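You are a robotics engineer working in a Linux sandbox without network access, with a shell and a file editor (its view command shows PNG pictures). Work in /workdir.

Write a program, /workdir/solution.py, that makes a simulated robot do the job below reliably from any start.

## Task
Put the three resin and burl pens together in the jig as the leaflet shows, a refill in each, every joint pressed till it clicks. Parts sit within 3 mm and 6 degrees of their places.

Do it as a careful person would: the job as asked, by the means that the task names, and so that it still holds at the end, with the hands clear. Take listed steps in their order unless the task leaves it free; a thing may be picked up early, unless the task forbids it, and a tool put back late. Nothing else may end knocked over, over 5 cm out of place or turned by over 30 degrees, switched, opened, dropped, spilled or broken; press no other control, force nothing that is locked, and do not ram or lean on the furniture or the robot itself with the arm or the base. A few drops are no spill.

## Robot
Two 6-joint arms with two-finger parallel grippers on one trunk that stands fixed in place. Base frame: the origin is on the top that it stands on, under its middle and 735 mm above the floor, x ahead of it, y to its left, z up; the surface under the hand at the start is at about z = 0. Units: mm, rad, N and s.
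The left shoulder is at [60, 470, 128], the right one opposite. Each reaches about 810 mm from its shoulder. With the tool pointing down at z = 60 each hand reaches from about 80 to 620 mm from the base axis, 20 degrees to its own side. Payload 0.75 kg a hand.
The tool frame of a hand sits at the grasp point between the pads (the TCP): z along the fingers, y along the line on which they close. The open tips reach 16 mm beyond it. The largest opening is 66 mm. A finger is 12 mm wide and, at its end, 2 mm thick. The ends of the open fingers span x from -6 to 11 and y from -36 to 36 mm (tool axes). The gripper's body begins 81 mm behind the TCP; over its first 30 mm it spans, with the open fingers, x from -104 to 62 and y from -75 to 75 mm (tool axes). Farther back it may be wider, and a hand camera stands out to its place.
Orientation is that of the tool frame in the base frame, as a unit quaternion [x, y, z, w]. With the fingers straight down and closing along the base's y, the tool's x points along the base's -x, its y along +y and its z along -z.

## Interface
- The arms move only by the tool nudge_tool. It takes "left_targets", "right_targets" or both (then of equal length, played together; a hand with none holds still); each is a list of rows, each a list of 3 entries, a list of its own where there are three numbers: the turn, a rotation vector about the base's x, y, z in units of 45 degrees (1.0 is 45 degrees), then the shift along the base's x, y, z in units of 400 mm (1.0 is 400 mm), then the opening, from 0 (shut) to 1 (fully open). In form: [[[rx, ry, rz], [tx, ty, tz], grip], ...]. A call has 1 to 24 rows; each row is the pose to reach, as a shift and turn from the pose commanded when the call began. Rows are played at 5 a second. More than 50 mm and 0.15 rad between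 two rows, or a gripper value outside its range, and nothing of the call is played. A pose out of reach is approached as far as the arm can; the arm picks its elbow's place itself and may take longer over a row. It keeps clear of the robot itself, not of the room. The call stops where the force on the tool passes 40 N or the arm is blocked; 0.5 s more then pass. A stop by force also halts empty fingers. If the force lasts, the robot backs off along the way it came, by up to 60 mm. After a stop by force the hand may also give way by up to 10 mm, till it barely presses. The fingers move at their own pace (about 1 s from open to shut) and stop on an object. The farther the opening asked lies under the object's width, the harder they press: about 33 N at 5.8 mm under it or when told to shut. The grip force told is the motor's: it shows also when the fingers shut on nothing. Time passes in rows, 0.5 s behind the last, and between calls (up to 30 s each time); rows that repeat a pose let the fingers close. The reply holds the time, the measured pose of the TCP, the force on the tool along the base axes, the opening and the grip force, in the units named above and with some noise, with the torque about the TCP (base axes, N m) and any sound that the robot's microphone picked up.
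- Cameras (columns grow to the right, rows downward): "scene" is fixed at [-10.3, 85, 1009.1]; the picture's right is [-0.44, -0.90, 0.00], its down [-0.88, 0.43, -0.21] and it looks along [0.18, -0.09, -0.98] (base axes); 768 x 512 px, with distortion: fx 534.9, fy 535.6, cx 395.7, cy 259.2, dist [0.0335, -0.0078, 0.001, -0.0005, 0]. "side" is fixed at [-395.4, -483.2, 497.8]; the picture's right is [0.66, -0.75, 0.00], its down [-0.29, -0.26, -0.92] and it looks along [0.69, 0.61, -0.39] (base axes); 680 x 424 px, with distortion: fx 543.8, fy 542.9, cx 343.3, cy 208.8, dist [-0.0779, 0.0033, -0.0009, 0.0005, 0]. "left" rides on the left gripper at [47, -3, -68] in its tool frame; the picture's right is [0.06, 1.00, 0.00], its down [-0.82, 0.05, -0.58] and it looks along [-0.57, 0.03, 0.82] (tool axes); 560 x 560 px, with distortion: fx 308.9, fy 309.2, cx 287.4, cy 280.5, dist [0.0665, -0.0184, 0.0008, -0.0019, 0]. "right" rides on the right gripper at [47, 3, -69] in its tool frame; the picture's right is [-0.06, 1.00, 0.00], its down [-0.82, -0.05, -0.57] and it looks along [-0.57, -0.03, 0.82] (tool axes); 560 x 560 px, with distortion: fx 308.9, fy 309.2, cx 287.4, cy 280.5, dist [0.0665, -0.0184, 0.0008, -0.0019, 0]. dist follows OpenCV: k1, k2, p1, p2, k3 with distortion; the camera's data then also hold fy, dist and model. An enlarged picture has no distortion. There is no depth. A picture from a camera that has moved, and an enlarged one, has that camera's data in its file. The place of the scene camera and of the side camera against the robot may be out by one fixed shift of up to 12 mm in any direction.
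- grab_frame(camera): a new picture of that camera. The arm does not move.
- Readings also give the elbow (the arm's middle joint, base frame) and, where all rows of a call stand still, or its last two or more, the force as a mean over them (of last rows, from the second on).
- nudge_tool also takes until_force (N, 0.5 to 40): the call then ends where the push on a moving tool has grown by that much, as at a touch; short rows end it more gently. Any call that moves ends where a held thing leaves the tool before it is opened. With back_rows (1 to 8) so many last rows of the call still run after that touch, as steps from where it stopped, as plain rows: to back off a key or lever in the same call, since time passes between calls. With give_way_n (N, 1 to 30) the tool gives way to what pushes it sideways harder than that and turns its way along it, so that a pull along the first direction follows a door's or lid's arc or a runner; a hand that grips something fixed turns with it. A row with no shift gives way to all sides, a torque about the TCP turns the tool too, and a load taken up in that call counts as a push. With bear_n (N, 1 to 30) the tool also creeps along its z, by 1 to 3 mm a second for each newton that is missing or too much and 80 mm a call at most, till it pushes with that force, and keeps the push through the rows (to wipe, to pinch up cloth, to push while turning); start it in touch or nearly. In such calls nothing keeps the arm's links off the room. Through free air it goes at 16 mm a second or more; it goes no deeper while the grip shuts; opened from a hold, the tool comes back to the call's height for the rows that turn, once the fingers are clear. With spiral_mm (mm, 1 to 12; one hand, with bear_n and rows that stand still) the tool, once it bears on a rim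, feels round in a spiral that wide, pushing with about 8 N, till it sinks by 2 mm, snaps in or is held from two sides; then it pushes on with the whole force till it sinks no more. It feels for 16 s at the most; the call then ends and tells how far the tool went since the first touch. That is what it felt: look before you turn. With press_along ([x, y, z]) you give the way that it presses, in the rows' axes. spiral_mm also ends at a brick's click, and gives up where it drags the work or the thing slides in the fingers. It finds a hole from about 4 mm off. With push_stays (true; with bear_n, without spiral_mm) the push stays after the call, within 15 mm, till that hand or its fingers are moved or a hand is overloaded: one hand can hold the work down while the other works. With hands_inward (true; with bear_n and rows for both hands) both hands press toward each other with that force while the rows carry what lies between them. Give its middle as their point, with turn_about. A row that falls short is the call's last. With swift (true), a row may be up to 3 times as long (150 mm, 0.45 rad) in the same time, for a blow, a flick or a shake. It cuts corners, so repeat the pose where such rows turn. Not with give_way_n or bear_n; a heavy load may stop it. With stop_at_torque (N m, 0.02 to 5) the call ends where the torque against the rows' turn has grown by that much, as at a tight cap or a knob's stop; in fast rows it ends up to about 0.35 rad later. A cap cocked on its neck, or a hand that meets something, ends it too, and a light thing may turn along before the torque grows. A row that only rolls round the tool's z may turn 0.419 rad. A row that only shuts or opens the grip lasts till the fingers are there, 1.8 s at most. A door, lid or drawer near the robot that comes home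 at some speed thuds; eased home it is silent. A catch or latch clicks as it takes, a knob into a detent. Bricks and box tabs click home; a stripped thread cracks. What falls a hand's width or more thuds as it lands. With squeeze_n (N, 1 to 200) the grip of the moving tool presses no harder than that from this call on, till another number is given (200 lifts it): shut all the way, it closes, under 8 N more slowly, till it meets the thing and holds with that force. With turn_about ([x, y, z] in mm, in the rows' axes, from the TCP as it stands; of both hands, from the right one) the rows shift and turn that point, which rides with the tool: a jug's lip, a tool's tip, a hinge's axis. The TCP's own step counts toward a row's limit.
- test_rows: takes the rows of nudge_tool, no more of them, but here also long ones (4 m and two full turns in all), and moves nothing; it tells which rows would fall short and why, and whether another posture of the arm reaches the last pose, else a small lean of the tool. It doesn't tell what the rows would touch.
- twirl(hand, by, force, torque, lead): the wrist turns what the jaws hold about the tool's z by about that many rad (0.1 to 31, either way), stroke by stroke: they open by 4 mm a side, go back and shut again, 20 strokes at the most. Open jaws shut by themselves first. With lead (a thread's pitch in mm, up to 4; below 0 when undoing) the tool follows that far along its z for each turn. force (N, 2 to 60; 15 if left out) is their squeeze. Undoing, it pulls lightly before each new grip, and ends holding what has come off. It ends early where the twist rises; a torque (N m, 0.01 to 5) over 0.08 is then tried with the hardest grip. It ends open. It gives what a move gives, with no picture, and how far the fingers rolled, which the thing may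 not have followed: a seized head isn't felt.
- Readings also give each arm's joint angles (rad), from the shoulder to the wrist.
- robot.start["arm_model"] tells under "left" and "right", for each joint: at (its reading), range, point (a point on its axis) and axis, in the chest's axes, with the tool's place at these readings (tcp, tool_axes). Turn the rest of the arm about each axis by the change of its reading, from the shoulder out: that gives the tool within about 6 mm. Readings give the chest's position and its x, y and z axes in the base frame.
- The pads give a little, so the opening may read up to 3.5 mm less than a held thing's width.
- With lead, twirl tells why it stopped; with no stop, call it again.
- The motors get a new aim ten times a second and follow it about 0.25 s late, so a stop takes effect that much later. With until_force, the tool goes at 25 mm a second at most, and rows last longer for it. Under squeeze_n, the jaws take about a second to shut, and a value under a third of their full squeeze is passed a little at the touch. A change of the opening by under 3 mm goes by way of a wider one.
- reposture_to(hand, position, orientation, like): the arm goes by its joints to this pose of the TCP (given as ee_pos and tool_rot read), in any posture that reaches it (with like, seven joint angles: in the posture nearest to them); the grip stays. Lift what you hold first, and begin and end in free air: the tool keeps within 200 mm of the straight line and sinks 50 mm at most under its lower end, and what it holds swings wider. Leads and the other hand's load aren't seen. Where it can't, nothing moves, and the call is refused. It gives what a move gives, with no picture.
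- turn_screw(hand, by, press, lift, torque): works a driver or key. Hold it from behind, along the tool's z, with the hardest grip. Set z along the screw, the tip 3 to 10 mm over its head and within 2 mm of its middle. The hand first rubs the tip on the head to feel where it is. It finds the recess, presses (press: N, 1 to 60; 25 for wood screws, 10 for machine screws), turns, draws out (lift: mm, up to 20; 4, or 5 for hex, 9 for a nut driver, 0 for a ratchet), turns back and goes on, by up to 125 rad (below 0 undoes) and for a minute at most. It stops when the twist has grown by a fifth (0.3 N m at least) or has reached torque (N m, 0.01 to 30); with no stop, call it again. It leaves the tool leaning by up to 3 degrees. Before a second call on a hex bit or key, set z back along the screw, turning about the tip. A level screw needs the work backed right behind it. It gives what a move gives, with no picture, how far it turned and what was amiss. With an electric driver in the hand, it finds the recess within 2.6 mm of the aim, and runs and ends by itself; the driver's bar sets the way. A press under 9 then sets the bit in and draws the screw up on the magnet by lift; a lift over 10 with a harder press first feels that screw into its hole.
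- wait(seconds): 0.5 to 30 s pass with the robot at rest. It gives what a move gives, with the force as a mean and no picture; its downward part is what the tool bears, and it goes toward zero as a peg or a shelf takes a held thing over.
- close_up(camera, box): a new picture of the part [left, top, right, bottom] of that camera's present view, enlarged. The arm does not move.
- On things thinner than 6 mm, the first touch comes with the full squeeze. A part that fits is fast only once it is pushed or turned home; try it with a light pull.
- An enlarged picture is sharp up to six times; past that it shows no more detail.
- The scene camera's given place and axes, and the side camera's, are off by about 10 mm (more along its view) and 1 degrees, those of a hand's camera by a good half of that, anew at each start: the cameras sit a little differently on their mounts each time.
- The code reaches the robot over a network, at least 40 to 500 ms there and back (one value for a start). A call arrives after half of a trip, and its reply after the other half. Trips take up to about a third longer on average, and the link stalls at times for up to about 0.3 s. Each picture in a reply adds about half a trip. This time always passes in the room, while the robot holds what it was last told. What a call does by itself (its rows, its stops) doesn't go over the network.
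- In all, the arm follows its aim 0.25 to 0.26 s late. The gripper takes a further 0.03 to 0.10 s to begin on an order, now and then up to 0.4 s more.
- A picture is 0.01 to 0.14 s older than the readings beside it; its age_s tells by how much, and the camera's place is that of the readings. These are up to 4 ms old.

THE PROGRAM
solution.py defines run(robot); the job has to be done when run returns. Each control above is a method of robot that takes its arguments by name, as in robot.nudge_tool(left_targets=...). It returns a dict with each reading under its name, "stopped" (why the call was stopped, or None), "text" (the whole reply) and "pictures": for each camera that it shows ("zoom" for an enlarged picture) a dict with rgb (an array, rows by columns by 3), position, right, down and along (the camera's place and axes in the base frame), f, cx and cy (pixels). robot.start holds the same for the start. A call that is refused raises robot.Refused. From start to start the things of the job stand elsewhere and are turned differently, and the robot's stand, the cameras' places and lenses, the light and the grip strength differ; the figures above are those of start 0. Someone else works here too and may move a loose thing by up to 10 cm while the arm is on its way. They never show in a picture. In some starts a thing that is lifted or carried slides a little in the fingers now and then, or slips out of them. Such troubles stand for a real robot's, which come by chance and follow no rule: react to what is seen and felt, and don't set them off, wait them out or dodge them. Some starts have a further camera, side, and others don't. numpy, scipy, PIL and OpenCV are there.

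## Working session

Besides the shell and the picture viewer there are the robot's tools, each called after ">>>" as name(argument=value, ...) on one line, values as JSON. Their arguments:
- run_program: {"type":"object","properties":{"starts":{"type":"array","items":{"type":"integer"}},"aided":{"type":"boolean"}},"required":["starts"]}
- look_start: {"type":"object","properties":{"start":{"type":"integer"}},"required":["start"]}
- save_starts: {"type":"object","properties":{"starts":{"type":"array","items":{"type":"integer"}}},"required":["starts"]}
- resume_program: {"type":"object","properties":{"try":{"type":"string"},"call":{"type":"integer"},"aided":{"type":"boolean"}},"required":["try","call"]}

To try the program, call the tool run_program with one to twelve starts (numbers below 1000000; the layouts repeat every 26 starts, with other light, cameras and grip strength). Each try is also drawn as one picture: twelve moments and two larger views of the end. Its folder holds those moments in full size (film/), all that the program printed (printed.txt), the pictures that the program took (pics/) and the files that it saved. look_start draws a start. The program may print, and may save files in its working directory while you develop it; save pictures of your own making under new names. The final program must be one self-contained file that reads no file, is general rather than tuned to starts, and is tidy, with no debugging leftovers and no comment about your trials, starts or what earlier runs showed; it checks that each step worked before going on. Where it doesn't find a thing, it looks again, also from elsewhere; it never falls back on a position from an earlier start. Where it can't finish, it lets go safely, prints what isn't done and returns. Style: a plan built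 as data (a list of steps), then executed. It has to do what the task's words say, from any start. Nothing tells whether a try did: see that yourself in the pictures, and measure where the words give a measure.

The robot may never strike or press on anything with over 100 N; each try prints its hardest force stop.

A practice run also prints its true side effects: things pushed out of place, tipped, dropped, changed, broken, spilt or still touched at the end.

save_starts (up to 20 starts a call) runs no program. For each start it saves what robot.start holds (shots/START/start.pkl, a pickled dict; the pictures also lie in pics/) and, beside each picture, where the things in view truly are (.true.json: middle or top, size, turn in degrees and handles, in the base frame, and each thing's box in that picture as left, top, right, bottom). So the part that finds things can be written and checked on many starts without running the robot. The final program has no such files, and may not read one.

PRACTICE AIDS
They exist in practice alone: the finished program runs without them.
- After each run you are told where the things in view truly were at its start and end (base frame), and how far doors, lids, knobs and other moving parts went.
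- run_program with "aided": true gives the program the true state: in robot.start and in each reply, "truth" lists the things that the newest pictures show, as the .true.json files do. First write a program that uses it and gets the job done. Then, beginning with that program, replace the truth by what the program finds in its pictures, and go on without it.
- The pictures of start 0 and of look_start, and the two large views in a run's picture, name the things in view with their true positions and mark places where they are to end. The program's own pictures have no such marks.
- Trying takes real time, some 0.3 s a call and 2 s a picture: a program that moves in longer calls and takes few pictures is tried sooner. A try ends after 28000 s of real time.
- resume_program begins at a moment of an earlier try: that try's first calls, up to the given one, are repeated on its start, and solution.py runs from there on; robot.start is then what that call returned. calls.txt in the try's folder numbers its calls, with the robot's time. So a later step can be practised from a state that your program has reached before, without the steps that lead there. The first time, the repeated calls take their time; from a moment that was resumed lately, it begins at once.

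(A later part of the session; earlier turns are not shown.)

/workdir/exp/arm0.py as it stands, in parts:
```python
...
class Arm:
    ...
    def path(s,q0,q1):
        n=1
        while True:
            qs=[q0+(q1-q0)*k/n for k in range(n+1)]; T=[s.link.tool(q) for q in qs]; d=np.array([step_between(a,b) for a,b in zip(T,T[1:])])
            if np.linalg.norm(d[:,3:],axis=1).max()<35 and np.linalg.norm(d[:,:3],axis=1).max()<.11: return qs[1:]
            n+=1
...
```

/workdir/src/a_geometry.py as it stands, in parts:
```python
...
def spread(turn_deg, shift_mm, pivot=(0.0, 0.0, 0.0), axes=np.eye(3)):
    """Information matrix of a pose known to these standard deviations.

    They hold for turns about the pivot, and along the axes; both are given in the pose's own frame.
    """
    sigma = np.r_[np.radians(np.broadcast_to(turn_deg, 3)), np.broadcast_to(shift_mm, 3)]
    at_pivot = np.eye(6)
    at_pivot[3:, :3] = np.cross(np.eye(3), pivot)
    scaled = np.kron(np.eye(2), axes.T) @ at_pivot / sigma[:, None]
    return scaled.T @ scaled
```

```bash
cd /workdir && cat src/h_sight.py src/i_space.py
```

```text
# ------------------------------------------------------------------------------------ recognising

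# A resin's chroma (u, v) lies where a * u + b * v + c is positive for each of its rows.
RESINS = {"teal": ((-1, -0.5, -0.12), (-1, 0, -0.12), (-0.35, -1, 0.1), (0, 1, 0.42)),
          "red": ((1, 0.55, -0.15), (1, 0, -0.19), (0.25, -1, 0.05), (0, 1, 0.48)),
          "purple": ((0.5, 1, -0.2), (1, -0.1, -0.03), (-0.8, 1, 0.0))}
WORK_AREA = ((-215.0, -440.0), (260.0, 440.0))


def chroma(rgb):
    """Red against green and blue against green."""
    levels = np.log(np.asarray(rgb, np.float32) + 6)
    return levels[..., ::2] - levels[..., 1:2]


def tint(rgb, colour):
    """Positive where pixels have a resin's colour."""
    rows = np.array(RESINS[colour], np.float32)
    return (chroma(rgb) @ rows[:, :2].T + rows[:, 2]).min(-1)


def resin_mask(picture, colour):
    soft = cv2.GaussianBlur(picture.smooth, (0, 0), 0.5 + picture.focal[0] / 1000)
    mask = (tint(soft, colour) > 0) & (soft.max(-1) > 35) & (picture.hidden == 0)
    return cv2.morphologyEx(mask.astype(np.uint8), cv2.MORPH_CLOSE, np.ones((3, 3)))


def blobs(mask, least):
    """Middle pixels of the mask's patches, the largest first."""
    _, _, stats, middles = cv2.connectedComponentsWithStats(mask)
    areas = stats[1:, cv2.CC_STAT_AREA]
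    return [middles[1 + i] for i in np.argsort(-areas) if areas[i] >= least]


def colour_of(picture, points):
    """The middling colour of those points that the picture shows, or None if it shows few."""
    pixels = picture.project(points)
    shown = picture.shows(pixels)
    return np.median(picture.sample(pixels[shown]), axis=0) if shown.mean() > 0.8 else None


def grounds(point, slack=7.0):
    """The heights on which a thing may rest at a place."""
    outside = np.maximum(np.subtract(BOARD[0], point), np.subtract(point, BOARD[1]))[:2].max()
    return [height for height, possible in ((0.0, outside > -slack), (BOARD_TOP, outside < slack))
            if possible]


def lying_pose(shape, middle, heading):
    """A part on its side, its x pointing up."""
    axis = turn(UP * math.radians(heading))[:, 0]
    return advanced(frame_along(middle, axis, UP), -shape.length / 2)


def rest_trust(kind, lying, wander):
    """How well a resting part's pose is known, if it may have wandered so many millimetres."""
    if lying:
        return spread((4 * wander, 2, 0.1), (0.7, wander, wander), (0, 0, kind.shape.length / 2))
    return spread((0.4, 0.4, 0.1), (wander, wander, 0.7))


def resin_overlap(picture, mask, kind, frame):
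    """Share of the resin in the picture and of the resin of a barrel at this pose that coincide."""
    shape = kind.shape
    expected = picture.patch(picture.project(carry(frame, shape.surface(*kind.resin))))
    burl = (kind.resin[1], shape.length) if kind.resin[0] == 0 else (0, kind.resin[0])
    toward = carry(inverse(frame), picture.pose[:3, 3])[2] - np.mean(kind.resin)
    if toward * (np.mean(burl) - np.mean(kind.resin)) > 0:
        expected &= 1 - picture.patch(picture.project(carry(frame, shape.surface(*burl))))
    expected = (expected > 0) & (picture.hidden == 0)
    _, labels = cv2.connectedComponents(mask)
    seen = np.isin(labels, labels[expected]) & (mask > 0)
    return (seen & expected).sum() / max((seen | expected).sum(), 1)


def recognise(picture, pixel, kind, colour):
    """How well (0 to 1) a part of this kind explains what shows round a pixel, and its pose."""
    shape, guesses = kind.shape, []
    marked = np.mean(kind.resin) if kind.resin else shape.length / 2
    for ground in (0.0, BOARD_TOP):
        upright, flat = (picture.on_level(pixel, ground + height)[0] for height in (marked, shape.radius))
        if kind.resin and ground in grounds(upright, 12):
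            guesses.append(pose((*upright[:2], ground)))
        if ground in grounds(flat, 12):
            guesses += [advanced(lying_pose(shape, flat, heading), shape.length / 2 - marked)
                        for heading in range(0, 360, 10)]
    mask = resin_mask(picture, colour) if kind.resin else None

    def overlap(frame):
        return resin_overlap(picture, mask, kind, frame) if kind.resin else 1.0

    slid = []
    for guess in guesses:
        trust = rest_trust(kind, lean(guess) > 45, 4) + spread(0.1, 1e3)
        score, start = slide(picture, shape.outline, inverse(picture.pose) @ guess, trust)
        slid.append((score + 0.2 * (lean(guess) < 45), picture.pose @ start))
    slid.sort(key=lambda scored: -scored[0])
    best = (0.0, None)
    for _, start in sorted(slid[:8], key=lambda scored: -scored[0] * overlap(scored[1]))[:3]:
        match = locate(picture, shape.outline, start, rest_trust(kind, lean(start) > 45, 1.5))
        if match.expected > 40 and min(abs(match.pose[2, 3] - ground - shape.radius * (lean(start) > 45))
                                       for ground in grounds(Part(kind, colour, match.pose).middle)) < 5:
            best = max(best, (match.share * min(1, overlap(match.pose) / 0.8), match.pose),
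                       key=lambda scored: scored[0])
    return best


def leaflet_pose(x, y, yaw):
    return pose((x, y, 0), turn(UP * math.radians(yaw)) @ turn([0, -math.radians(LEAFLET_SLOPE), 0]))


def find_leaflet(picture):
    """The best match of the leaflet, found by the wooden patch in its plan of the jig."""
    usual, patch = leaflet_pose(190, 0, 0), np.mean(LEAFLET_PLAN[:2], axis=0)
    up, across = np.meshgrid(np.arange(-60.0, 180, 3), np.arange(-480.0, 480, 3), indexing="ij")
    pixels = picture.project(carry(usual, np.stack([up, across, 0 * up], -1)))
    warmth = np.clip(chroma(picture.sample(pixels)) @ (1, -1), 0, 0.6) * picture.shows(pixels)
    score = 1.8 * cv2.blur(warmth, (46, 14)) - 1.8 * cv2.blur(warmth, (58, 26))
    trust = spread((0.2, 0.2, 3), (10, 10, 0.7), patch, usual[:3, :3].T)
    guesses = []
    for _, i, j in peaks(score, 3, 12):
        for frame in (leaflet_pose(0, 0, yaw) for yaw in range(-20, 21, 5)):
            middle = carry(frame, patch)
            guesses.append(shifted(frame, picture.on_level(pixels[i, j], middle[2])[0] - middle))
    return max((locate(picture, leaflet_outline, guess, trust, worth=50) for guess in guesses),
               key=lambda match: match.found)


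# ------------------------------------------------------------------------------------ keeping clear

PARKED = np.array([0.25, -0.45, 1.6, 0.0, 1.75, 0.0])   # for the left arm; the right one mirrors it
PEGS = [(0.0, side * y, 4.0, 37.0) for side in (1, -1) for y in RACK_Y]   # x, y, radius, top
POSTS = [(-RACK_X, -y, 6.8, 55.0) for y in RACK_Y]
CLUTTER_FROM, CLUTTER_TOP = 405.0, 110.0   # other things stand beyond the board's ends


def box_points(low, high, gap):
    """Points on the faces of a box."""
    axes = [np.linspace(a, b, math.ceil((b - a) / gap) + 1) for a, b in zip(low, high)]
    grid = np.stack(np.meshgrid(*axes), -1).reshape(-1, 3)
    return grid[((grid == low) | (grid == high)).any(1)]


# Rail, hand camera, the housing opposite it, and the wrist.
HAND_BODY = np.vstack([box_points((-22, -75, -111), (22, 75, -81), 15),
                       box_points((22, -18, -105), (62, 18, -64), 14),
                       box_points((-104, -24, -155), (-22, 24, -94), 17),
                       box_points((-32, -42, -235), (32, 42, -111), 22)])


def hand_points(opening):
    """Points of the hand in the tool's frame, and the room (mm) that each needs round it."""
    fingers = [(x, side * y, TIP_Z - depth) for depth in (0, 4, 9, 15, 22, 30, 40, 50, 62, 76)
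               for x in np.linspace(TIP_X[0] - 0.355 * min(depth, 60), TIP_X[1] + 0.2 * min(depth, 60), 4)
               for y in (opening / 2, opening / 2 + 1.8 + 0.432 * min(depth, 62)) for side in (1, -1)]
    room = np.r_[[0.04 * (TIP_Z - z) for _, _, z in fingers], np.full(len(HAND_BODY), 5.0)]
    return np.vstack([fingers, HAND_BODY]), room


def block(low, high, frame=np.eye(4), rounding=0.0):
    """An obstacle: its pose, half sizes, and the radius by which it is larger than these."""
    return frame @ pose(np.add(low, high) / 2), np.subtract(high, low) / 2 - rounding, rounding


def column(frame, radius, height):
    return block((-radius, -radius, 0), (radius, radius, height), frame, min(0.6 * radius, height / 2))


class Obstacles:
    def __init__(self, blocks):
        frames, self.halves, self.roundings = map(np.array, zip(*blocks))
        self.places, self.axes = frames[:, :3, 3], frames[:, :3, :3]

    def distances(self, points, which=slice(None)):
        local = (points - self.places[which, None]) @ self.axes[which]
        beyond = np.abs(local) - self.halves[which, None]
        return (np.linalg.norm(np.maximum(beyond, 0), axis=2) + np.minimum(beyond.max(2), 0)
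                - self.roundings[which, None])

    def gaps(self, arm, q, opening, load=np.zeros((0, 3))):
        """The room left between each near obstacle and the hand, its load and its forearm."""
        frames = [arm.calibration.origin() @ frame
                  for frame in arm.linkage.frames(q + arm.calibration.errors(q, arm.calibration.state))]
        points, room = HANDS[min(HANDS, key=lambda width: abs(width - opening))]
        points = np.vstack([carry(frames[5], points), carry(frames[5], load),
                            np.linspace(frames[2][:3, 3], frames[3][:3, 3], 9)])
        room = np.r_[room, np.zeros(len(load)), np.full(9, 42.0)]
        near = self.distances(points[::23]).min(1) < 90
        return np.append((self.distances(points, near) - room).min(1), 40.0)


HANDS = {opening: hand_points(opening) for opening in range(4, 67, 2)}


def raised(arm, q, height):
    """The posture with the tool at least so high, drawn in as far as its reach asks."""
    tool = arm.calibration.tool(q)
    if tool[2, 3] >= height:
        return q
    inward = unit((carry(arm.calibration.origin(), arm.linkage.shoulder) - tool[:3, 3]) * (1, 1, 0))
    for pull in range(0, 200, 15):
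        lifted = arm.angles(shifted(tool, UP * (height - tool[2, 3]) + inward * pull))
        if lifted is not None and np.abs(lifted - q).max() < 1.3:
            return lifted
    return q + (0, -(height - tool[2, 3]) / 450, 0, 0, 0, 0)


def route(arm, goal, obstacles, load):
    """Joint angles on the lowest way to the goal that keeps clear, slowing at each corner."""
    ends = [arm.q, goal]
    places = np.array([arm.calibration.tool(q)[:3, 3] for q in ends])
    spare = [obstacles.gaps(arm, q, arm.opening, load).min() - 1.5 for q in ends]

    def margin(q):
        away = np.linalg.norm(places - arm.calibration.tool(q)[:3, 3], axis=1)
        return obstacles.gaps(arm, q, arm.opening, load).min() - min(15, *(spare + 0.12 * away))

    tried = []
    for height in (0, *(places[:, 2].min() + np.array([40, 80, 125, 175, 230, 290]))):
        corners = [ends[0], raised(arm, ends[0], height), raised(arm, goal, height), goal]
        path = [q for a, b in zip(corners, corners[1:]) if np.abs(b - a).max() > 1e-6
                for q in arm.between(a, b, eased=True)] or [goal]
        tried.append((min(margin(q) for a, b in zip([arm.q, *path], path) for q in ((a + b) / 2, b)), path))
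        if tried[-1][0] >= 0:
            return path
    least, path = max(tried, key=lambda scored: scored[0])
    note("tight route", least)  # DEV
    if least < -8:
        raise Trouble(f"no clear way for the {arm.side} arm")
    return path
```

```bash
cd /workdir && cat src/j_bench.py
```

```text
# ------------------------------------------------------------------------------------ the bench

PENS = {"teal": "gold", "red": "silver", "purple": "black"}   # resin and metal, as in the leaflet
NO_LOAD = np.zeros((0, 3))
# Lines of sight in the tool's axes: between open fingers, before their tips, and past a load.
BETWEEN, BEFORE, ASIDE = (-0.5, 0.0, 1.0), (-0.24, 0.0, 1.0), (-0.16, 0.3, 1.0)


class Bench:
    """What is known of the things on the bench, and the looking that keeps it true."""

    def __init__(self, robot):
        self.robot = robot
        self.arms = [Arm(robot, side) for side in ("left", "right")]
        self.parked = []
        self.jig = pose()
        self.leaflet = None
        self.stations = {}      # the y of each pen's hole in the jig
        self.parts = [Part(kind, colour) for kind in (LONG, SHORT) for colour in PENS]
        self.held = None        # the part in a hand
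        self.holder = None      # that hand's arm
        self.hold = None        # the part's pose in the tool's frame

    def placed(self, but=()):
        return [part for part in self.parts
                if part.pose is not None and part is not self.held and part not in but]

    def part(self, kind, pen):
        colour = pen if kind.resin or kind is REFILL else PENS[pen]
        return next(part for part in self.parts if part.kind is kind and part.colour == colour)

    def upright(self, kind, pen):
        """Where a part belongs, with its pen standing straight."""
        return self.jig @ pose((HOLE_X, self.stations[pen], kind.seat))

    def pen(self, pen):
        """The parts that are in a pen so far, from the lowest on."""
        return [part for part in (self.part(kind, pen) for kind in (NIB, LONG, BAND, REFILL, SHORT, CAP))
                if part.fitted]

    # Moving about

    def obstacles(self, but=()):
        blocks = [block((-900, -1500, -50), (900, 1500, 0))]
        blocks += [block(low, high) for low, high, _ in (BOARD, *RACKS)]
        blocks += [block(low, high, self.jig) for low, high, _ in JIG]
        blocks += [column(pose((x, y, 0)), radius, top) for x, y, radius, top in PEGS + POSTS]
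        for part in self.placed(but):
            blocks.append(column(part.pose, part.kind.shape.radius, part.kind.shape.length))
            if part.kind.shape.clip:
                blocks.append(block(*part.kind.shape.clip[:2], part.pose))
        for side in (1, -1):
            edge = max([CLUTTER_FROM] + [side * part.middle[1] + 25 for part in self.placed()])
            blocks.append(block((-130, side * (edge + 200) - 200, 0), (400, side * (edge + 200) + 200, CLUTTER_TOP)))
        if self.leaflet is None:
            blocks.append(block((0, -400, -150), (305, 400, 0), leaflet_pose(160, 0, 0)))
        else:
            blocks.append(block((0, -210, -150), (305, 210, 0), self.leaflet))
        stand = self.arms[0].calibration.origin()
        blocks += [column(stand, 56, 90), column(stand, 24, 700)]
        for arm in self.arms:
            foot = arm.calibration.origin() @ pose((*arm.linkage.shoulder[:2], 0))
            blocks += [column(foot, 105, 22), column(foot, 68, 150)]
        return Obstacles(blocks)

    def load(self, arm):
        return carry(self.hold, self.held.kind.shape.surface()[::3]) if arm is self.holder else NO_LOAD

    def travel(self, arm, tool):
        """Take an arm to a pose, with the other one out of the way."""
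        for other in self.arms:
            if other is not arm:
                self.park(other)
        goal = arm.angles(tool)
        if goal is None:
            raise Trouble(f"out of the {arm.side} arm's reach")
        self.parked = [other for other in self.parked if other is not arm]
        arm.follow(route(arm, goal, self.obstacles(), self.load(arm)))

    def park(self, arm):
        if arm not in self.parked:
            goal = PARKED * (1 if arm.side == "left" else -1, 1, 1, 1, 1, 1)
            arm.follow(route(arm, goal, self.obstacles(), self.load(arm)))
            self.parked.append(arm)

    def vantage(self, point, distance, heading, arms, sight=BETWEEN, tilt=0):
        """An arm and a pose from which its camera sees a point, about along a heading."""
        obstacles, options = self.obstacles(), []
        for arm in arms:
            for swing in (0, 15, -15, 30, -30, 50, -50, 75, -75):
                for more in (0, 12, -12, 24, -24, 36):
                    for side in (1, -1):
                        tool = hand_pose((0, 0, 0), heading + swing, tilt + more)
                        seen = arm.calibration.mount()[:3, 3] + distance * unit(np.multiply(sight, (1, side, 1)))
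                        tool = shifted(tool, point - carry(tool, seen))
                        q = arm.angles(tool)
                        if q is not None and arm.linkage.slack(q) > 0.1:
                            options.append((abs(swing) + 1.5 * abs(more) + 10 * (arm in self.parked), arm, tool, q))
        for _, arm, tool, q in sorted(options, key=lambda option: option[0]):
            if obstacles.gaps(arm, q, arm.opening, self.load(arm)).min() > 15:
                return arm, tool
        raise Trouble("no place to look from")

    def view(self, point, distance, heading, arms, **options):
        """Go and look at a point.  Returns the arm and its picture."""
        arm, tool = self.vantage(np.asarray(point, float), distance, heading, arms, **options)
        self.travel(arm, tool)
        return arm, arm.look()

    # Looking

    def screen(self, picture, point, but=()):
        """Hide in the picture the known parts that are nearer to its camera than a point."""
        eye = picture.pose[:3, 3]
        surfaces = [part.surface() for part in self.placed(but)]
        if self.held and self.held not in but:
            surfaces.append(carry(self.holder.tool @ self.hold, self.held.kind.shape.surface()))
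        for surface in surfaces:
            if (np.linalg.norm(surface.mean(0) - eye) < np.linalg.norm(point - eye)
                    and carry(inverse(picture.pose), surface)[:, 2].min() > 20):
                picture.hide(picture.project(surface), picture.focal[0] / 300)

    def find_bench(self):
        """Tell the arms roughly where the board is: by a fixed camera, else by their own."""
        def pictures():
            yield from (Picture(self.robot.start["pictures"][name]) for name in ("scene", "side")
                        if name in self.robot.start["pictures"])
            for arm in self.arms:
                arm.line(shifted(arm.tool, (-130, 0, 90)), 20)
            yield Picture(self.robot.grab_frame(camera="scene")["pictures"]["scene"])
            yield from (arm.picture() for arm in self.arms)

        for picture in pictures():
            board = find_board(picture)
            if board is not None:
                for arm in self.arms:
                    arm.calibration.base = inverse(board)
                return
        raise Trouble("the board is not in sight")

    def find_jig(self, picture, wander=2.0):
        """Measure the jig again, if the picture shows it; the pens go with it."""
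        yaws = np.arange(-3, 3.1) * 5 if wander > 10 else [0]
        match = locate(picture, jig_outline, self.jig, spread((0.15, 0.15, wander / 2), (wander, wander, 0.5)),
                       [rolled(self.jig, yaw) for yaw in yaws], worth=50)
        note("fit", picture, "jig", match.pose, match, np.degrees(match.pose[1, 0]).round(1))  # DEV
        if match.share < 0.5 or match.found < 60:
            return False
        change = level(match.pose) @ inverse(self.jig)
        self.jig = level(match.pose)
        for part in self.parts:
            if part.fitted:
                part.pose = change @ part.pose
        return True

    def measure(self, part, picture, wander):
        """Measure a resting part again.  Tells whether it is still about where it was."""
        kind, floor = part.kind, -99.0
        if part.fitted:
            trust = spread((1.2 * wander, 1.2 * wander, 4 if kind is CAP else 0.1), (0.8, 0.8, 0.4 * wander),
                           (0, 0, HOLE_FLOOR - kind.seat))
            floor = kind.entry if kind in (NIB, BAND, CAP) else floor
        elif part.racked:
            trust = spread((1.5, 1.5, 4 if kind is CAP else 0.1), (wander, wander, 0.5))
            floor = kind.rack[3]
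        else:
            trust = rest_trust(kind, part.lying, wander)
        self.screen(picture, part.middle, [part] + [other for other in self.parts if other.fitted and
                                                    np.linalg.norm((other.middle - part.middle)[:2]) < 20])
        match = locate(picture, lambda eye: kind.shape.outline(eye, floor), part.pose, trust)
        note("fit", picture, str(part), match.pose, match, "moved", carry(match.pose, (0, 0, kind.shape.length)) - carry(part.pose, (0, 0, kind.shape.length)))  # DEV
        if match.share < 0.45 or match.found < 15:
            return False
        part.pose = match.pose
        return True

    def measure_hold(self, picture, slip):
        """Measure how the held part sits in the fingers, if it may have slid by so many millimetres."""
        kind, tool = self.held.kind, self.holder.tool
        axes = frame_along((0, 0, 0), UP, np.cross(self.hold[1, :3], UP))[:3, :3]
        trust = spread((0.7, 2 * slip, 3 * slip if kind is CAP else 0.1), (0.6 * slip, 0.4, slip),
                       carry(inverse(self.hold), PINCH), axes)
        match = locate(picture, kind.shape.outline, tool @ self.hold, trust)
        change = step_between(self.hold, inverse(tool) @ match.pose)  # DEV
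        note("fit", picture, "held " + str(self.held), match.pose, match, "change", np.degrees(change[:3]), change[3:])  # DEV
        if match.share < 0.45 or match.found < 20:
            return False
        self.hold = inverse(tool) @ match.pose
        return True

    def survey(self):
        """Find the jig, the leaflet and every part, and tell their colours."""
        self.find_bench()
        slots = {(kind, y): pose((kind.rack[0], kind.rack[1] * y, kind.rack[2]))
                 for kind in (NIB, BAND, CAP, REFILL) for y in RACK_Y}
        racked = {slot: Part(slot[0], "", frame, racked=True) for slot, frame in slots.items()}
        self.parts += racked.values()
        colours = {key: [] for key in (*slots, *STATION_Y)}
        leaflets = []

        def study(picture):
            leaflets.append(find_leaflet(picture))
            best = max(leaflets, key=lambda match: match.found * match.share)
            if best.share > 0.5 and best.found > 70:
                self.leaflet = best.pose
            jig_shows = self.find_jig(picture, 2.0 if any(colours[y] for y in STATION_Y) else 15.0)
            ring = 3 * turn(UP * math.pi / 4)[:, 0] * [(1, 1, 0), (1, -1, 0), (-1, 1, 0), (-1, -1, 0)]
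            for key, found in colours.items():
                if key in slots:
                    found.append(colour_of(picture, carry(slots[key], key[0].shape.surface(
                        key[0].pinches[0] - 3, key[0].pinches[0] + 1) * (0.6, 0.6, 1))))
                elif jig_shows:
                    found.append(colour_of(picture, carry(self.jig, ring + (DOT_X, key, JIG_TOP))))
                found[:] = [colour for colour in found if colour is not None]
            return self.leaflet is not None and all(colours.values())

        self.sweep([part for part in self.parts if part.pose is None], (0, -400, 0), study)
        if not all(colours.values()):
            raise Trouble("the jig or a rack is not in sight")
        colour = {key: np.median(found, axis=0) for key, found in colours.items()}
        note("colours", {(key if key in STATION_Y else (key[0].name, key[1])): c.round() for key, c in colour.items()})  # DEV
        self.stations = dict(zip(PENS, max(permutations(STATION_Y), key=lambda order: sum(
            min(0.1, tint(colour[y], resin)) for y, resin in zip(order, PENS)))))
        for kind in (NIB, BAND, CAP):
            gold = min(RACK_Y, key=lambda y: chroma(colour[kind, y])[1] - np.log(colour[kind, y].mean()) / 4)
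            black, silver = sorted(set(RACK_Y) - {gold}, key=lambda y: colour[kind, y].mean())
            for y, metal in ((gold, "gold"), (silver, "silver"), (black, "black")):
                racked[kind, y].colour = metal
        for y, resin in zip(RACK_Y, PENS):
            racked[REFILL, y].colour = resin

    def sweep(self, missing, near, study=lambda picture: True):
        """Look over the work area, beginning near a point, until the missing parts are found."""
        doubt = {part: 0.0 for part in missing}
        rounds = [([(-10, y, 18) for y in (-330, -110, 110, 330)], 0),
                  ([(x, y, 18) for x in (-130, 90) for y in (-300, -100, 100, 300)], None),
                  ([(x, y, 18) for x in (-100, 100) for y in (-380, -200, 0, 200, 380)], 0)]
        for points, heading in rounds:
            for point in sorted(points, key=lambda point: np.linalg.norm(np.subtract(point, near))):
                try:
                    arm, picture = self.view(point, 330 if heading == 0 else 260,
                                             -70 * np.sign(point[1]) if heading is None else heading, self.arms)
                except Trouble as trouble:
                    note("no view", point, trouble)  # DEV
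                    continue
                if arm.calibrated:
                    studied = study(picture)
                    self.spot(arm, picture, doubt)
                    if studied and min(doubt.values(), default=1) > (0.72 if points is rounds[0][0] else 0.55):
                        return
        for part, score in doubt.items():
            if score < 0.45:
                part.pose = None

    def spot(self, arm, picture, scores):
        """Look closely at whatever in the picture may be one of the parts that are sought."""
        for colour in {part.colour for part in scores}:
            sought = [part for part in scores if part.colour == colour]
            known = [part for part in self.placed() if scores.get(part, 1) > 0.72]
            for pixel in self.candidates(picture, sought[0], known):
                if all(scores[part] > 0.72 for part in sought):
                    break
                point = picture.on_level(pixel, 30)[0]
                zoom = arm.close_up(point + 48 * np.vstack([np.eye(3), -np.eye(3)]))
                self.screen(zoom, point, [part for part in self.parts if part not in known])
                kinds = (LONG, SHORT) if sought[0].kind.resin else {part.kind for part in sought}
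                score, frame, kind = max(((*recognise(zoom, zoom.project(point), kind, colour), kind)
                                          for kind in kinds), key=lambda scored: scored[0])
                note("spot", colour, kind.name, round(score, 2), point, frame if frame is None else (Part(kind, colour, frame).middle, round(lean(frame))))  # DEV
                for part in sought:
                    if part.kind is kind and score > max(scores[part], 0.35):
                        scores[part], part.pose = score, frame

    def candidates(self, picture, part, known):
        """Pixels where something has a part's colour and is none of the known things."""
        mask = resin_mask(picture, part.colour)
        for other in known:
            if other.colour == part.colour and other.kind.resin:
                mask &= 1 - picture.patch(picture.project(other.surface()), 3)
        for y in STATION_Y:
            dot = np.array([(DOT_X + dx, y + dy, JIG_TOP) for dx in (-6, 6) for dy in (-6, 6)])
            mask &= 1 - picture.patch(picture.project(carry(self.jig, dot)), 2)
        pixels = []
        for pixel in blobs(mask, 25):
            point = picture.on_level(pixel, 30)[0]
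            printed = self.leaflet is not None and (carry(inverse(self.leaflet), point) * (1, 1, 1))[2] < 4 \
                and abs(carry(inverse(self.leaflet), point)[1]) < 205
            if (np.all((point[:2] > WORK_AREA[0]) & (point[:2] < WORK_AREA[1])) and not printed
                    and np.linalg.norm(point - picture.pose[:3, 3]) < 520):
                pixels.append(pixel)
        return pixels[:4]
```

```bash
cd /workdir && cat src/k_plan.py src/l_work.py src/m_run.py tools/dev.py tools/mk.py tools/lib.py
```

```text
# ------------------------------------------------------------------------------------ choosing grips

HOVER = 28.0   # how far the tool stands back for its last look at a part


@dataclass
class Grip:
    cost: float
    arm: Arm
    hold: np.ndarray   # the part's pose in the tool's frame
    roll: float        # about the part's axis, as it rests
    opening: float


def hold_at(pinch, tilt):
    """A part held at a height, the tool tilted against its axis with the camera toward its lower end."""
    return pose(PINCH) @ inverse(hand_pose(UP * pinch, 0, tilt))


def tool_for(frame, hold, roll):
    return rolled(frame, roll) @ inverse(hold)


def rise(part):
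    """How far a part is lifted straight up before it travels."""
    return 14 + (0 if not part.racked else 26 if part.kind is CAP else part.kind.rack[3])


def strain(arm, tools, opening, obstacles):
    """How awkward these poses are for an arm; infinite where it can't take them or would touch."""
    costs = []
    for tool in tools:
        q = arm.angles(tool)
        if q is None or arm.linkage.slack(q) < 0.04:
            return math.inf
        gaps = obstacles.gaps(arm, q, opening)
        if gaps.min() < 0.3:
            return math.inf
        costs.append(5 * max(0, 0.3 - arm.linkage.slack(q)) + (np.maximum(1 - gaps / 9, 0) ** 2).sum())
    return max(costs)


def best_grip(arm, part, hold, obstacles):
    """The easiest way to take a resting part in a given hold."""
    if part.lying:
        rolls = [180 if hold[2, 0] > 0 else 0]
    else:
        rolls = [0] if part.kind is CAP else range(-180, 180, 15)
    best = Grip(math.inf, arm, hold, 0, 0)
    for roll in rolls:
        tool = tool_for(part.pose, hold, roll)
        tools = [tool, advanced(tool, -HOVER), shifted(tool, UP * rise(part))]
        for room, cost in ((13, 0), (7, 0.8)):
            opening = 2 * part.kind.shape.radius + room
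            cost += strain(arm, tools, opening, obstacles) + 0.15 * abs(arm.linkage.angles(
                inverse(arm.calibration.origin()) @ tool)[5] if arm.angles(tool) is not None else 0)
            if cost < best.cost:
                best = Grip(cost, arm, hold, roll, opening)
    return best


def best_roll(arm, kind, seat, hold, obstacles):
    """(cost, roll) of the easiest way to put a held part into its seat."""
    options = []
    for roll in [0] if kind is CAP else range(-180, 180, 10):
        tool = tool_for(seat, hold, roll)
        tools = [tool, shifted(tool, UP * (kind.entry + 12)), advanced(tool, -HOVER)]
        outward = unit((tool[:3, 3] - carry(arm.calibration.origin(), arm.linkage.shoulder)) * (1, 1, 0))
        askew = 0.8 * (tool[:3, 1] @ outward) ** 2 + 0.3 * max(0, tool[:3, 0] @ outward)
        options.append((strain(arm, tools, 2 * kind.shape.radius + 8, obstacles) + askew, roll))
    return min(options)


class Planner:
    """Chooses the arm and the hold by which a part gets into its pen."""

    def __init__(self, bench, part, pen):
        self.bench, self.part, self.kind = bench, part, part.kind
        self.seat = bench.upright(part.kind, pen)
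        self.round_part = bench.obstacles(but=[part])
        self.round_seat = bench.obstacles(but=[part, *bench.pen(pen)])
        self.seat_costs = {}

    def direct(self, part):
        """The best grip by which the part, resting so, can go straight into its seat, or None."""
        best = Grip(math.inf, None, None, 0, 0)
        for (rank, pinch), tilt, twist, arm in product(
                enumerate(self.kind.pinches), (52, 60, 68, 75) if part.lying else (0, 12, 24, 36, 48, 60),
                (0, -13, 13, -26, 26) if self.kind is CAP else (0,), self.bench.arms):
            cost = 0.4 * rank + tilt / 25 + abs(twist) / 60 + 0.1 * (arm in self.bench.parked)
            if cost >= best.cost or pinch * math.sin(math.radians(tilt)) > 38 + 60 * (self.kind is REFILL):
                continue
            hold, key = rolled(hold_at(pinch, tilt), -twist), (pinch, tilt, twist, arm.side)
            if key not in self.seat_costs:
                self.seat_costs[key] = best_roll(arm, self.kind, self.seat, hold, self.round_seat)[0]
            cost += self.seat_costs[key]
            if cost < best.cost:
                grip = best_grip(arm, part, hold, self.round_part)
                grip.cost += cost
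                grip.what = (pinch, tilt, twist)  # DEV
                best = min(best, grip, key=lambda option: option.cost)
        return best if best.cost < math.inf else None

    def relay(self):
        """A grip, and the tool's pose for putting the part down where it can be taken better."""
        part, shape = self.part, self.kind.shape
        tilts = [side * tilt for side in (1, -1) for tilt in (90, 105, 75, 120, 60)] if part.lying else (0, 24, 48)
        grips = [best_grip(arm, part, hold_at(pinch, tilt), self.round_part)
                 for pinch, tilt, arm in product(self.kind.pinches, tilts, self.bench.arms)]
        options = [(grip.cost + rest.cost, grip, rest) for grip in sorted(grips, key=lambda grip: grip.cost)[:4]
                   if grip.cost < math.inf for rest in self.rests(grip.arm, grip.hold, part.lying)]
        return min(options, key=lambda option: option[0])[1:] if options else (None, None)

    def rests(self, arm, hold, lying):
        """Free places where a part in this hold can be put down, and taken again for its seat."""
        shape = self.kind.shape
        for x, y in product((-160, 75, 105), range(-300, 301, 60)):
            ground = grounds((x, y, 0))[0]
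            frames = ([lying_pose(shape, (x, y, ground + shape.radius), heading) for heading in range(0, 360, 30)]
                      if lying else [pose((x, y, ground))])
            for frame in frames:
                resting = Part(self.kind, self.part.colour, frame)
                if np.sort(self.round_part.distances(resting.surface()).min(1))[2] < 22:
                    continue
                put = best_grip(arm, resting, hold, self.round_part)
                again = self.direct(resting) if put.cost < 3 else None
                if again:
                    yield Rest(put.cost + again.cost, frame, put.roll)


@dataclass
class Rest:
    cost: float
    frame: np.ndarray
    roll: float


# ------------------------------------------------------------------------------------ the work

PRESSES = (3, 6, 9, 12, 14, 16, 18, 20, 23, 26, 29)   # N


class Assembler:
    def __init__(self, bench):
        self.bench = bench

    def fetch(self, part, pen):
        """Get a part into a hand, in a hold that suits its seat."""
        bench = self.bench
        planner = Planner(bench, part, pen)
        grip = planner.direct(part)
        if grip is None:
            grip, rest = planner.relay()
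            if grip is None:
                raise Trouble("no way to take it")
            self.take(part, grip)
            self.put_down(part, rest)
            grip = Planner(bench, part, pen).direct(part)
            if grip is None:
                raise Trouble("no way to take it")
        self.take(part, grip)

    def take(self, part, grip):
        bench, arm = self.bench, grip.arm
        note("take", str(part), arm.side, getattr(grip, "what", None), "roll", grip.roll, "cost", round(grip.cost, 2))  # DEV

        def tool():
            return tool_for(part.pose, grip.hold, grip.roll)

        arm.grip(grip.opening)
        _, picture = bench.view(part.middle, 190, heading_of(tool()), [arm], sight=BEFORE, tilt=10)
        if not bench.measure(part, picture, 3):
            raise Trouble("it is not where it was")
        bench.travel(arm, advanced(tool(), -HOVER))
        if not bench.measure(part, arm.close_up(part.surface()), 1.5):
            raise Trouble("it is not where it was")
        arm.line(advanced(tool(), -3), 3)
        arm.line(tool(), 1)
        arm.settle(tool(), within=0.8)
        hold = inverse(arm.tool) @ rolled(part.pose, grip.roll)
        arm.grip(0)
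        note("width", arm.width, "hold error", step_between(grip.hold, hold)[3:])  # DEV
        if not -4.5 < arm.width - 2 * part.kind.shape.radius_at(carry(inverse(hold), PINCH)[2]) < 2 or arm.width < 2:
            arm.grip(grip.opening)
            arm.line(advanced(arm.tool, -HOVER))
            raise Trouble("the grip missed")
        bench.held, bench.holder = part, arm
        bench.hold = shifted(hold, (0, -carry(hold, (0, 0, carry(inverse(hold), PINCH)[2]))[1], 0))
        arm.line(shifted(arm.tool, part.pose[:3, 2] * rise(part) if part.racked else UP * rise(part)), 2.5, free=False)
        part.racked = False

    def let_go(self):
        """Open the fingers round the held part, which stays where it is, and draw the hand back."""
        bench = self.bench
        arm, part = bench.holder, bench.held
        part.pose = arm.tool @ bench.hold
        arm.grip(2 * part.kind.shape.radius + 8)
        bench.held = bench.holder = None
        arm.line(advanced(arm.tool, -HOVER), 3)

    def put_down(self, part, rest):
        bench, arm = self.bench, self.bench.holder
        bench.view(rest.frame[:3, 3], 190, heading_of(tool_for(rest.frame, bench.hold, rest.roll)), [arm], sight=ASIDE)
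        bench.measure_hold(arm.close_up(carry(arm.tool @ bench.hold, part.kind.shape.surface())), 3)
        tool = tool_for(rest.frame, bench.hold, rest.roll)
        bench.travel(arm, shifted(tool, UP * 20))
        arm.line(shifted(tool, UP * 1.5), 2)
        arm.bear(tool, PINCH, -2 * UP)
        self.let_go()
        part.pose = rest.frame

    def fit(self, part, pen):
        """Put the held part into its seat."""
        bench, arm, kind = self.bench, self.bench.holder, part.kind
        base = next((other for other in bench.pen(pen)[::-1] if other.kind is not REFILL), None)
        obstacles = bench.obstacles(but=bench.pen(pen))

        def seat():
            frame = advanced(base.pose, kind.seat - base.kind.seat) if base else bench.upright(kind, pen)
            return frame_along(frame[:3, 3], frame[:3, 2], bench.jig[:3, 0])

        def held_points(high=999.0):
            return carry(arm.tool @ bench.hold, kind.shape.surface(high=high))

        roll = best_roll(arm, kind, seat(), bench.hold, obstacles)[1]
        mouth = carry(seat(), UP * kind.entry)
        _, picture = bench.view(mouth, 230 if kind is REFILL else 190,
                                heading_of(tool_for(seat(), bench.hold, roll)), [arm], sight=ASIDE, tilt=12)
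        if not bench.measure_hold(arm.close_up(held_points()), 2.5):
            raise Trouble("it sits badly in the fingers")
        bench.screen(picture, bench.jig[:3, 3])
        if not bench.find_jig(picture):
            raise Trouble("the jig is not where it was")
        if base and not bench.measure(base, arm.close_up(base.surface()), 1.5):
            raise Trouble("its pen is not as it was")
        cost, roll = best_roll(arm, kind, seat(), bench.hold, obstacles)
        if cost == math.inf:
            raise Trouble("it sits badly in the fingers")
        tilt = lean(inverse(bench.hold) @ pose(rotation=np.diag([1, -1, -1])))
        gap = np.interp(tilt, (10, 45), (24, 7))
        note("put", "roll", roll, "cost", round(cost, 2), "tilt", round(tilt))  # DEV
        bench.travel(arm, tool_for(advanced(seat(), kind.entry + gap), bench.hold, roll))
        picture = arm.close_up(np.vstack([held_points(45), base.surface() if base else mouth + 12 * np.eye(3)]))
        if not bench.measure_hold(picture, 0.7):
            raise Trouble("it slid in the fingers")
        if base and not bench.measure(base, picture, 0.7):
            raise Trouble("its pen is not as it was")
        start = tool_for(advanced(seat(), kind.entry + 1.5), bench.hold, roll)
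        arm.line(start, 2)
        arm.settle(start, bench.hold[:3, 3])
        arm.close_up(np.vstack([held_points(15), mouth - 12 * UP]))  # DEV
        if kind.clicks:
            self.press(seat(), bench.upright(kind, pen), roll)
        else:
            self.lower(seat(), bench.upright(kind, pen), roll)
        self.let_go()
        part.fitted = True
        part.pose = bench.upright(kind, pen)
        if kind is REFILL:
            part.pose = advanced(part.pose, HOLE_FLOOR - kind.seat)
            arm.close_up(base.surface())  # DEV
        elif not bench.measure(part, arm.close_up(part.surface()), 1.5):
            raise Trouble("it is not in its seat")

    def lower(self, seat, upright, roll):
        bench, arm = self.bench, self.bench.holder
        entered = tool_for(advanced(seat, bench.held.kind.entry - 9), bench.hold, roll)
        arm.line(entered, 1.5, free=False)
        end = tool_for(advanced(upright, 1), bench.hold, roll)
        arm.line(end, 2.5, free=False)
        arm.settle(end, within=1.0)
        note("lowered", carry(inverse(upright), (arm.tool @ bench.hold)[:3, 3]))  # DEV

    def press(self, seat, upright, roll):
        """Push the held part along the pen with more and more force till it clicks, then set it upright."""
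        bench, arm = self.bench, self.bench.holder
        end, extra = bench.hold[:3, 3], 0.0

        def height(frame):
            return carry(inverse(frame), carry(arm.tool, end))[2]

        def bear(frame, force, ahead=0.0):
            goal = tool_for(advanced(frame, height(frame) - ahead), bench.hold, roll)
            miss = arm.bear(goal, end, -force * frame[:3, 2], extra)
            note("bear", force, carry(inverse(frame), carry(arm.tool, end)), "pinch", carry(inverse(frame), carry(arm.tool, PINCH))[:2], miss * 1e3, arm.width)  # DEV
            return miss

        arm.clicked = False
        for force in PRESSES:
            extra += 0.3 * bear(seat, force, 1.0 * (force < 5)) * (force > 5)
            if arm.clicked:
                break
        else:
            bear(seat, 0)
            raise Trouble("it does not click")
        for force in (16, 16, 6):
            extra += 0.3 * bear(upright, force)
        extra = 0.0
        bear(upright, 0)


# ------------------------------------------------------------------------------------ the plan

PLAN = [(kind, pen) for kind in (NIB, LONG, BAND, REFILL, SHORT, CAP) for pen in PENS]


def work(bench):
    assembler = Assembler(bench)
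    for kind, pen in PLAN:
        part = bench.part(kind, pen)
        if not part.fitted:
            note("checkpoint", bench, str(part))  # DEV
            if bench.held is None:
                assembler.fetch(part, pen)
                note("checkpoint", bench, str(part) + " held")  # DEV
            assembler.fit(part, pen)
    for arm in bench.arms:
        bench.park(arm)


def run(robot):
    if "STATE" in globals():  # DEV
        return work(thaw(STATE, robot, {}))  # DEV
    bench = Bench(robot)
    bench.survey()
    work(bench)


# ---- development hooks
import pickle, time
np.set_printoptions(suppress=True, linewidth=250, precision=1)
LOG = []
CALLS = [0]
def extra(r): return [x for x in r['text'].split('\n') if not x.startswith(('time','left_','right_','chest','left joints','right joints'))]
def note(kind, *a):
    if kind == 'play':
        arm, r, batch = a
        LOG.append(dict(kind='move', hand=arm.side, call=CALLS[0], cmd=batch[-1], q=arm.q, text=r['text'], width=arm.width, tool=arm.tool))
        if extra(r) or r['stopped']: print('   ! call', CALLS[0], extra(r), r['stopped'])
    elif kind == 'picture':
        arm, p, box = a
        p.entry = dict(kind='pic', hand=arm.side, call=CALLS[0], q=arm.q, pose=p.pose, told=p.told, tool=arm.tool, width=arm.width, box=box, mount=arm.calibration.mount(), fits=[]); LOG.append(p.entry)
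    elif kind == 'look':
        arm, p, m, e = a
        p.entry.update(pose=p.pose, tool=arm.tool, mount=arm.calibration.mount())
        print(f'   look {CALLS[0]} {arm.side} {m.found}/{m.expected}', np.round(np.degrees(e[:3]), 1), np.round(e[3:], 1))
    elif kind == 'fit':
        p, name, T, m = a[:4]
        if hasattr(p, 'entry'): p.entry['fits'].append((name, T))
        print(f'   fit {CALLS[0]} {name} {m.found}/{m.expected}', T[:3, 3], 'axis', np.degrees(T[:2, 2]), *a[4:])
    elif kind == 'settle':
        print('   settle', a[0])
    elif kind == 'checkpoint':
        checkpoint(*a)
    else:
        print('  ', kind, *a)
def freeze(o, seen):
    if isinstance(o, Counted): return ('@robot',)
    if isinstance(o, Kind): return ('@kind', o.name)
    if type(o).__name__ in globals() and isinstance(globals()[type(o).__name__], type) and hasattr(o, '__dict__') and not isinstance(o, np.ndarray):
        if id(o) in seen: return ('@ref', id(o))
        seen.add(id(o))
        return ('@obj', type(o).__name__, id(o), {k: freeze(v, seen) for k, v in o.__dict__.items() if not (isinstance(o, Picture) and k in ('rgb', 'smooth', 'hidden', 'entry', 'edge_maps'))})
    if isinstance(o, dict): return {k: freeze(v, seen) for k, v in o.items()}
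    if isinstance(o, list): return [freeze(v, seen) for v in o]
    if isinstance(o, tuple): return ('@tuple', [freeze(v, seen) for v in o])
    return o
def thaw(o, robot, made):
    if isinstance(o, tuple):
        if o[0] == '@robot': return robot
        if o[0] == '@kind': return next(k for k in (NIB, LONG, BAND, REFILL, SHORT, CAP) if k.name == o[1])
        if o[0] == '@ref': return made[o[1]]
        if o[0] == '@tuple': return tuple(thaw(v, robot, made) for v in o[1])
        x = made[o[2]] = object.__new__(globals()[o[1]]); x.__dict__.update({k: thaw(v, robot, made) for k, v in o[3].items()}); return x
    if isinstance(o, dict): return {k: thaw(v, robot, made) for k, v in o.items()}
    if isinstance(o, list): return [thaw(v, robot, made) for v in o]
    return o
def checkpoint(bench, tag=''):
    pickle.dump(freeze(bench, set()), open(f'state_{CALLS[0]:04d}.pkl', 'wb')); print('== checkpoint', CALLS[0], tag, 'cpu', round(time.process_time()))
class Counted:
    def __init__(s, robot): s.robot = robot; s.start = robot.start; s.Refused = robot.Refused
    def __getattr__(s, name):
        def call(**kw):
            CALLS[0] += 1
            return getattr(s.robot, name)(**kw)
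        return call
_run = run
def run(robot):
    import sys, traceback, io
    out, sys.stdout = sys.stdout, open('out.txt', 'w')
    try: _run(Counted(robot))
    except Exception: traceback.print_exc(file=sys.stdout)
    finally:
        sys.stdout.close(); sys.stdout = out; pickle.dump(LOG, open('log.pkl', 'wb'))
        lines = open('out.txt').read().splitlines()
        print('\n'.join([l for l in lines if not l.startswith((' ', '=='))][-12:]))
"""mk.py [--final] [exp_file] [state.pkl]: build solution.py."""
import sys,glob,base64,re,zlib
args=sys.argv[1:]; src=''.join(open(f).read() for f in sorted(glob.glob('/workdir/src/*.py')))
if '--final' in args:
    src=''.join(l for l in src.splitlines(True) if not l.rstrip().endswith('# DEV')); src=re.sub(r'\n{4,}','\n\n\n',src)
else:
    for a in args:
        if a.endswith('.pkl'): src+='\nimport base64,zlib,pickle\nSTATE=pickle.loads(zlib.decompress(base64.b64decode(%r)))\nFIRST=%d\n'%(base64.b64encode(zlib.compress(open(a,'rb').read())).decode(),int(a[-8:-4]))
    for a in args:
        if a.endswith('.py'): src+='\n'+open(a).read()
    src+=open('/workdir/tools/dev.py').read()
    if any(a.endswith('.pkl') for a in args): src+='CALLS[0]=FIRST\n'
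open('/workdir/solution.py','w').write(src)
import glob,json,pickle,sys,os,cv2,numpy as np
sys.path.insert(0,'/workdir/tools'); from mont import mont
np.set_printoptions(precision=2,suppress=True,linewidth=200)
exec(compile(''.join(open(f).read() for f in sorted(glob.glob('/workdir/src/*.py'))),'/workdir/view/all.py','exec'))
open('/workdir/view/all.py','w').write(''.join(open(f).read() for f in sorted(glob.glob('/workdir/src/*.py'))))
NOTES=[]
def note(*a): NOTES.append(a)
def loadpic(f):
    d=json.load(open(f.replace('.png','.json'))); d['rgb']=cv2.imread(f)[...,::-1].copy(); return Picture(d)
def truth(s):
    return json.load(open(f'/workdir/shots/{s}/pics/000_scene.true.json'))['things']
def dyof(s): return [t for t in truth(s) if t['name']=='gold nib'][0]['centre'][1]-160
def dots(im,px,col=(0,0,255),r=1):
    for u in np.reshape(px,(-1,2)):
        if np.all(np.abs(u)<5000): cv2.circle(im,tuple(np.round(u*16).astype(int).tolist()),int(r*16),col,-1,cv2.LINE_AA,4)
    return im
def runpics(run):
    """[(Picture with true pose, log entry)] for the hand pictures of a run."""
    log=pickle.load(open(f'/workdir/runs/{run}/log.pkl','rb')); ents=[e for e in log if e['kind']=='pic']; out=[]
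    files=[f for f in sorted(glob.glob(f'/workdir/runs/{run}/pics/*.json'),key=lambda f:int(os.path.basename(f).split('_')[0])) if 'true' not in f and not os.path.basename(f).startswith('000')]
    for e in ents:
        while files:
            f=files.pop(0); d=json.load(open(f))
            if np.linalg.norm(np.array(d['position'])-e['told'][:3,3])<.02 and ('zoom' in f)==(e['box'] is not None):
                p=loadpic(f[:-5]+'.png'); p.pose=e['pose']; p.file=f[:-5]+'.png'; hide_fingers(p,e['mount'],e['width']); out.append((p,e)); break
    return out
_st=pickle.load(open('/workdir/shots/0/start.pkl','rb')); LINK={h:Linkage(_st['arm_model'][h],_st['chest position']) for h in('left','right')}
def flat(p,P,axis=(0,0,1),z=(-5,60),w=14,s=12):
    a=unit(np.array(axis,float)); P=np.array(P,float); u=unit(np.cross(a,p.pose[:3,3]-P))
    zz,xx=np.meshgrid(np.arange(z[1],z[0],-1/s),np.arange(-w,w,1/s),indexing='ij')
    im=p.sample(p.project(P+zz[...,None]*a+xx[...,None]*u),p.rgb)[...,::-1].copy(); o=im.copy()
    for x in range(-w,w+1,2): cv2.line(o,(int((x+w)*s),0),(int((x+w)*s),im.shape[0]),(255,255,255) if x%10 else (0,0,255),1)
    for k in range(int(z[0]),int(z[1])+1):
        if k%2==0: cv2.line(o,(0,int((z[1]-k)*s)),(im.shape[1],int((z[1]-k)*s)),(255,255,255) if k%10 else (0,0,255),1)
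    im=cv2.addWeighted(im,.75,o,.25,0)
    for k in range(int(z[0]),int(z[1])+1):
        if k%10==0: cv2.putText(im,str(k),(0,int((z[1]-k)*s)),0,.45,(0,0,255),1)
    return im
def side_by_side(ims,f='/workdir/view/m.png'):
    h=max(i.shape[0] for i in ims); cv2.imwrite(f,np.hstack([np.pad(i,((0,h-i.shape[0]),(0,4),(0,0))) for i in ims]))
def stack(*items):
    prof=[]
    for i,(sh,z0) in enumerate(items):
        lo=0 if i==0 else max(0,cut-z0); nxt=items[i+1] if i+1<len(items) else None
        zs=np.unique(np.r_[sh.profile[:,0]+z0]); prof.append((sh,z0)); cut=0
    zs=np.unique(np.concatenate([np.r_[sh.profile[:,0]+z0,z0-.01,z0+sh.length+.01] for sh,z0 in items])); zs=zs[(zs>=0)&(zs<=max(z0+sh.length for sh,z0 in items))]
    return Shape(np.c_[zs,np.max([sh.radius_at(zs-z0) for sh,z0 in items],0)],(0,items[-1][0].bores[1]))
def draw(p,shape,T,im=None,col=(0,0,255)):
    im=p.rgb[...,::-1].copy() if im is None else im
    o=shape.outline(inverse(inverse(p.pose)@T)[:3,3]); return dots(im,p.project(carry(T,o.points)),col)
```

View /workdir/start0/pics/000_scene.png

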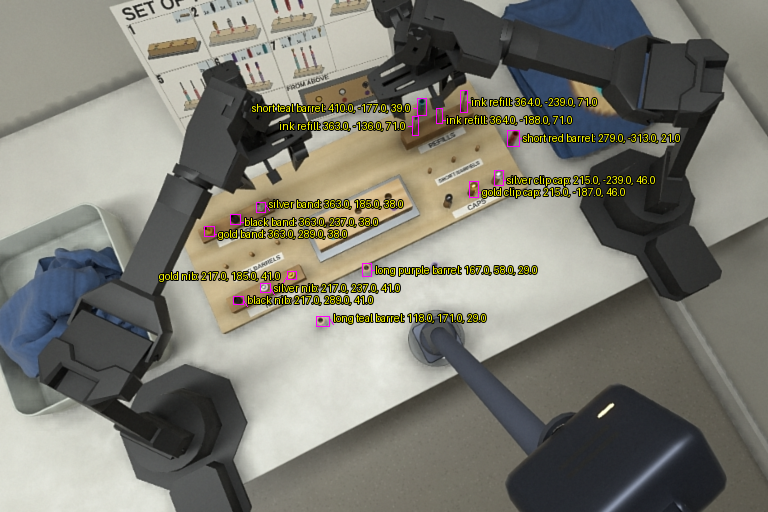

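```bash
cd /workdir && sed -i 's/at_pivot\[3:, :3\] = np.cross(np.eye(3), pivot)$/at_pivot[3:, :3] = np.cross(np.eye(3), pivot).T/' src/a_geometry.py && python3 - <<'E'
import sys; sys.path.insert(0,'tools')
from lib import *
p=np.array([3.,4,50]); w=np.array([0.01,0,0])
st=np.r_[w,-np.cross(w,p)]
I=spread(1,0.2,p); print(st@I@st, (0.01/np.radians(1))**2)
E
python3 tools/mk.py && wc solution.py
```

```text
0.3282806350011742 0.3282806350011744
 1897 11096 93700 solution.py
```

>>> run_program(starts=[0])

```text
start 0: the program ran to its end; ended at 280 s after 151 calls; force stops 0; side effects: pn long red is still touched; picture: runs/018_start0/film.png
truly, at the start (base frame, mm): gold nib middle [217.0, 185.0, 41.0], turned -90.0 degrees; ink refill middle [363.0, -136.0, 71.0], turned -90.0 degrees; silver nib middle [217.0, 237.0, 41.0], turned -90.0 degrees; ink refill middle [364.0, -188.0, 71.0], turned -90.0 degrees; black nib middle [217.0, 289.0, 41.0], turned -90.0 degrees; ink refill middle [364.0, -239.0, 71.0], turned -90.0 degrees; long teal barrel middle [118.0, 171.0, 29.0], turned -33.0 degrees; gold band middle [363.0, 289.0, 38.0], turned -90.0 degrees; short teal barrel middle [410.0, -177.0, 39.0], turned 100.0 degrees; gold clip cap middle [215.0, -187.0, 46.0], turned -90.0 degrees; long red barrel middle [422.0, 290.0, 47.0], turned 25.0 degrees; silver band middle [363.0, 185.0, 38.0], turned -90.0 degrees; short red barrel middle [279.0, -313.0, 21.0], turned 137.0 degrees; silver clip cap middle [215.0, -239.0, 46.0], turned -90.0 degrees; long purple barrel middle [167.0, 58.0, 29.0], turned -35.0 degrees; black band middle [363.0, 237.0, 38.0], turned -90.0 degrees
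truly, at the end (base frame, mm): gold nib middle [271.0, 87.0, 49.0], turned -90.0 degrees; ink refill middle [363.0, -136.0, 71.0], turned -90.0 degrees; silver nib middle [271.0, 25.0, 49.0], turned -100.0 degrees; ink refill middle [364.0, -188.0, 71.0], turned -90.0 degrees; black nib middle [271.0, -37.0, 49.0], turned -115.0 degrees; ink refill middle [364.0, -239.0, 71.0], turned -90.0 degrees; long teal barrel middle [271.0, 87.0, 91.0], turned -19.0 degrees; gold band middle [363.0, 289.0, 38.0], turned -90.0 degrees; short teal barrel middle [410.0, -177.0, 39.0], turned 100.0 degrees; gold clip cap middle [215.0, -187.0, 46.0], turned -90.0 degrees; long red barrel middle [218.0, 10.0, 157.0], turned -14.0 degrees; silver band middle [363.0, 185.0, 38.0], turned -90.0 degrees; short red barrel middle [279.0, -313.0, 21.0], turned 137.0 degrees; silver clip cap middle [215.0, -239.0, 46.0], turned -90.0 degrees; long purple barrel middle [167.0, 58.0, 29.0], turned -35.0 degrees; black band middle [363.0, 237.0, 38.0], turned -90.0 degrees
Traceback (most recent call last):
<run_path>.Trouble: the jig is not where it was
```

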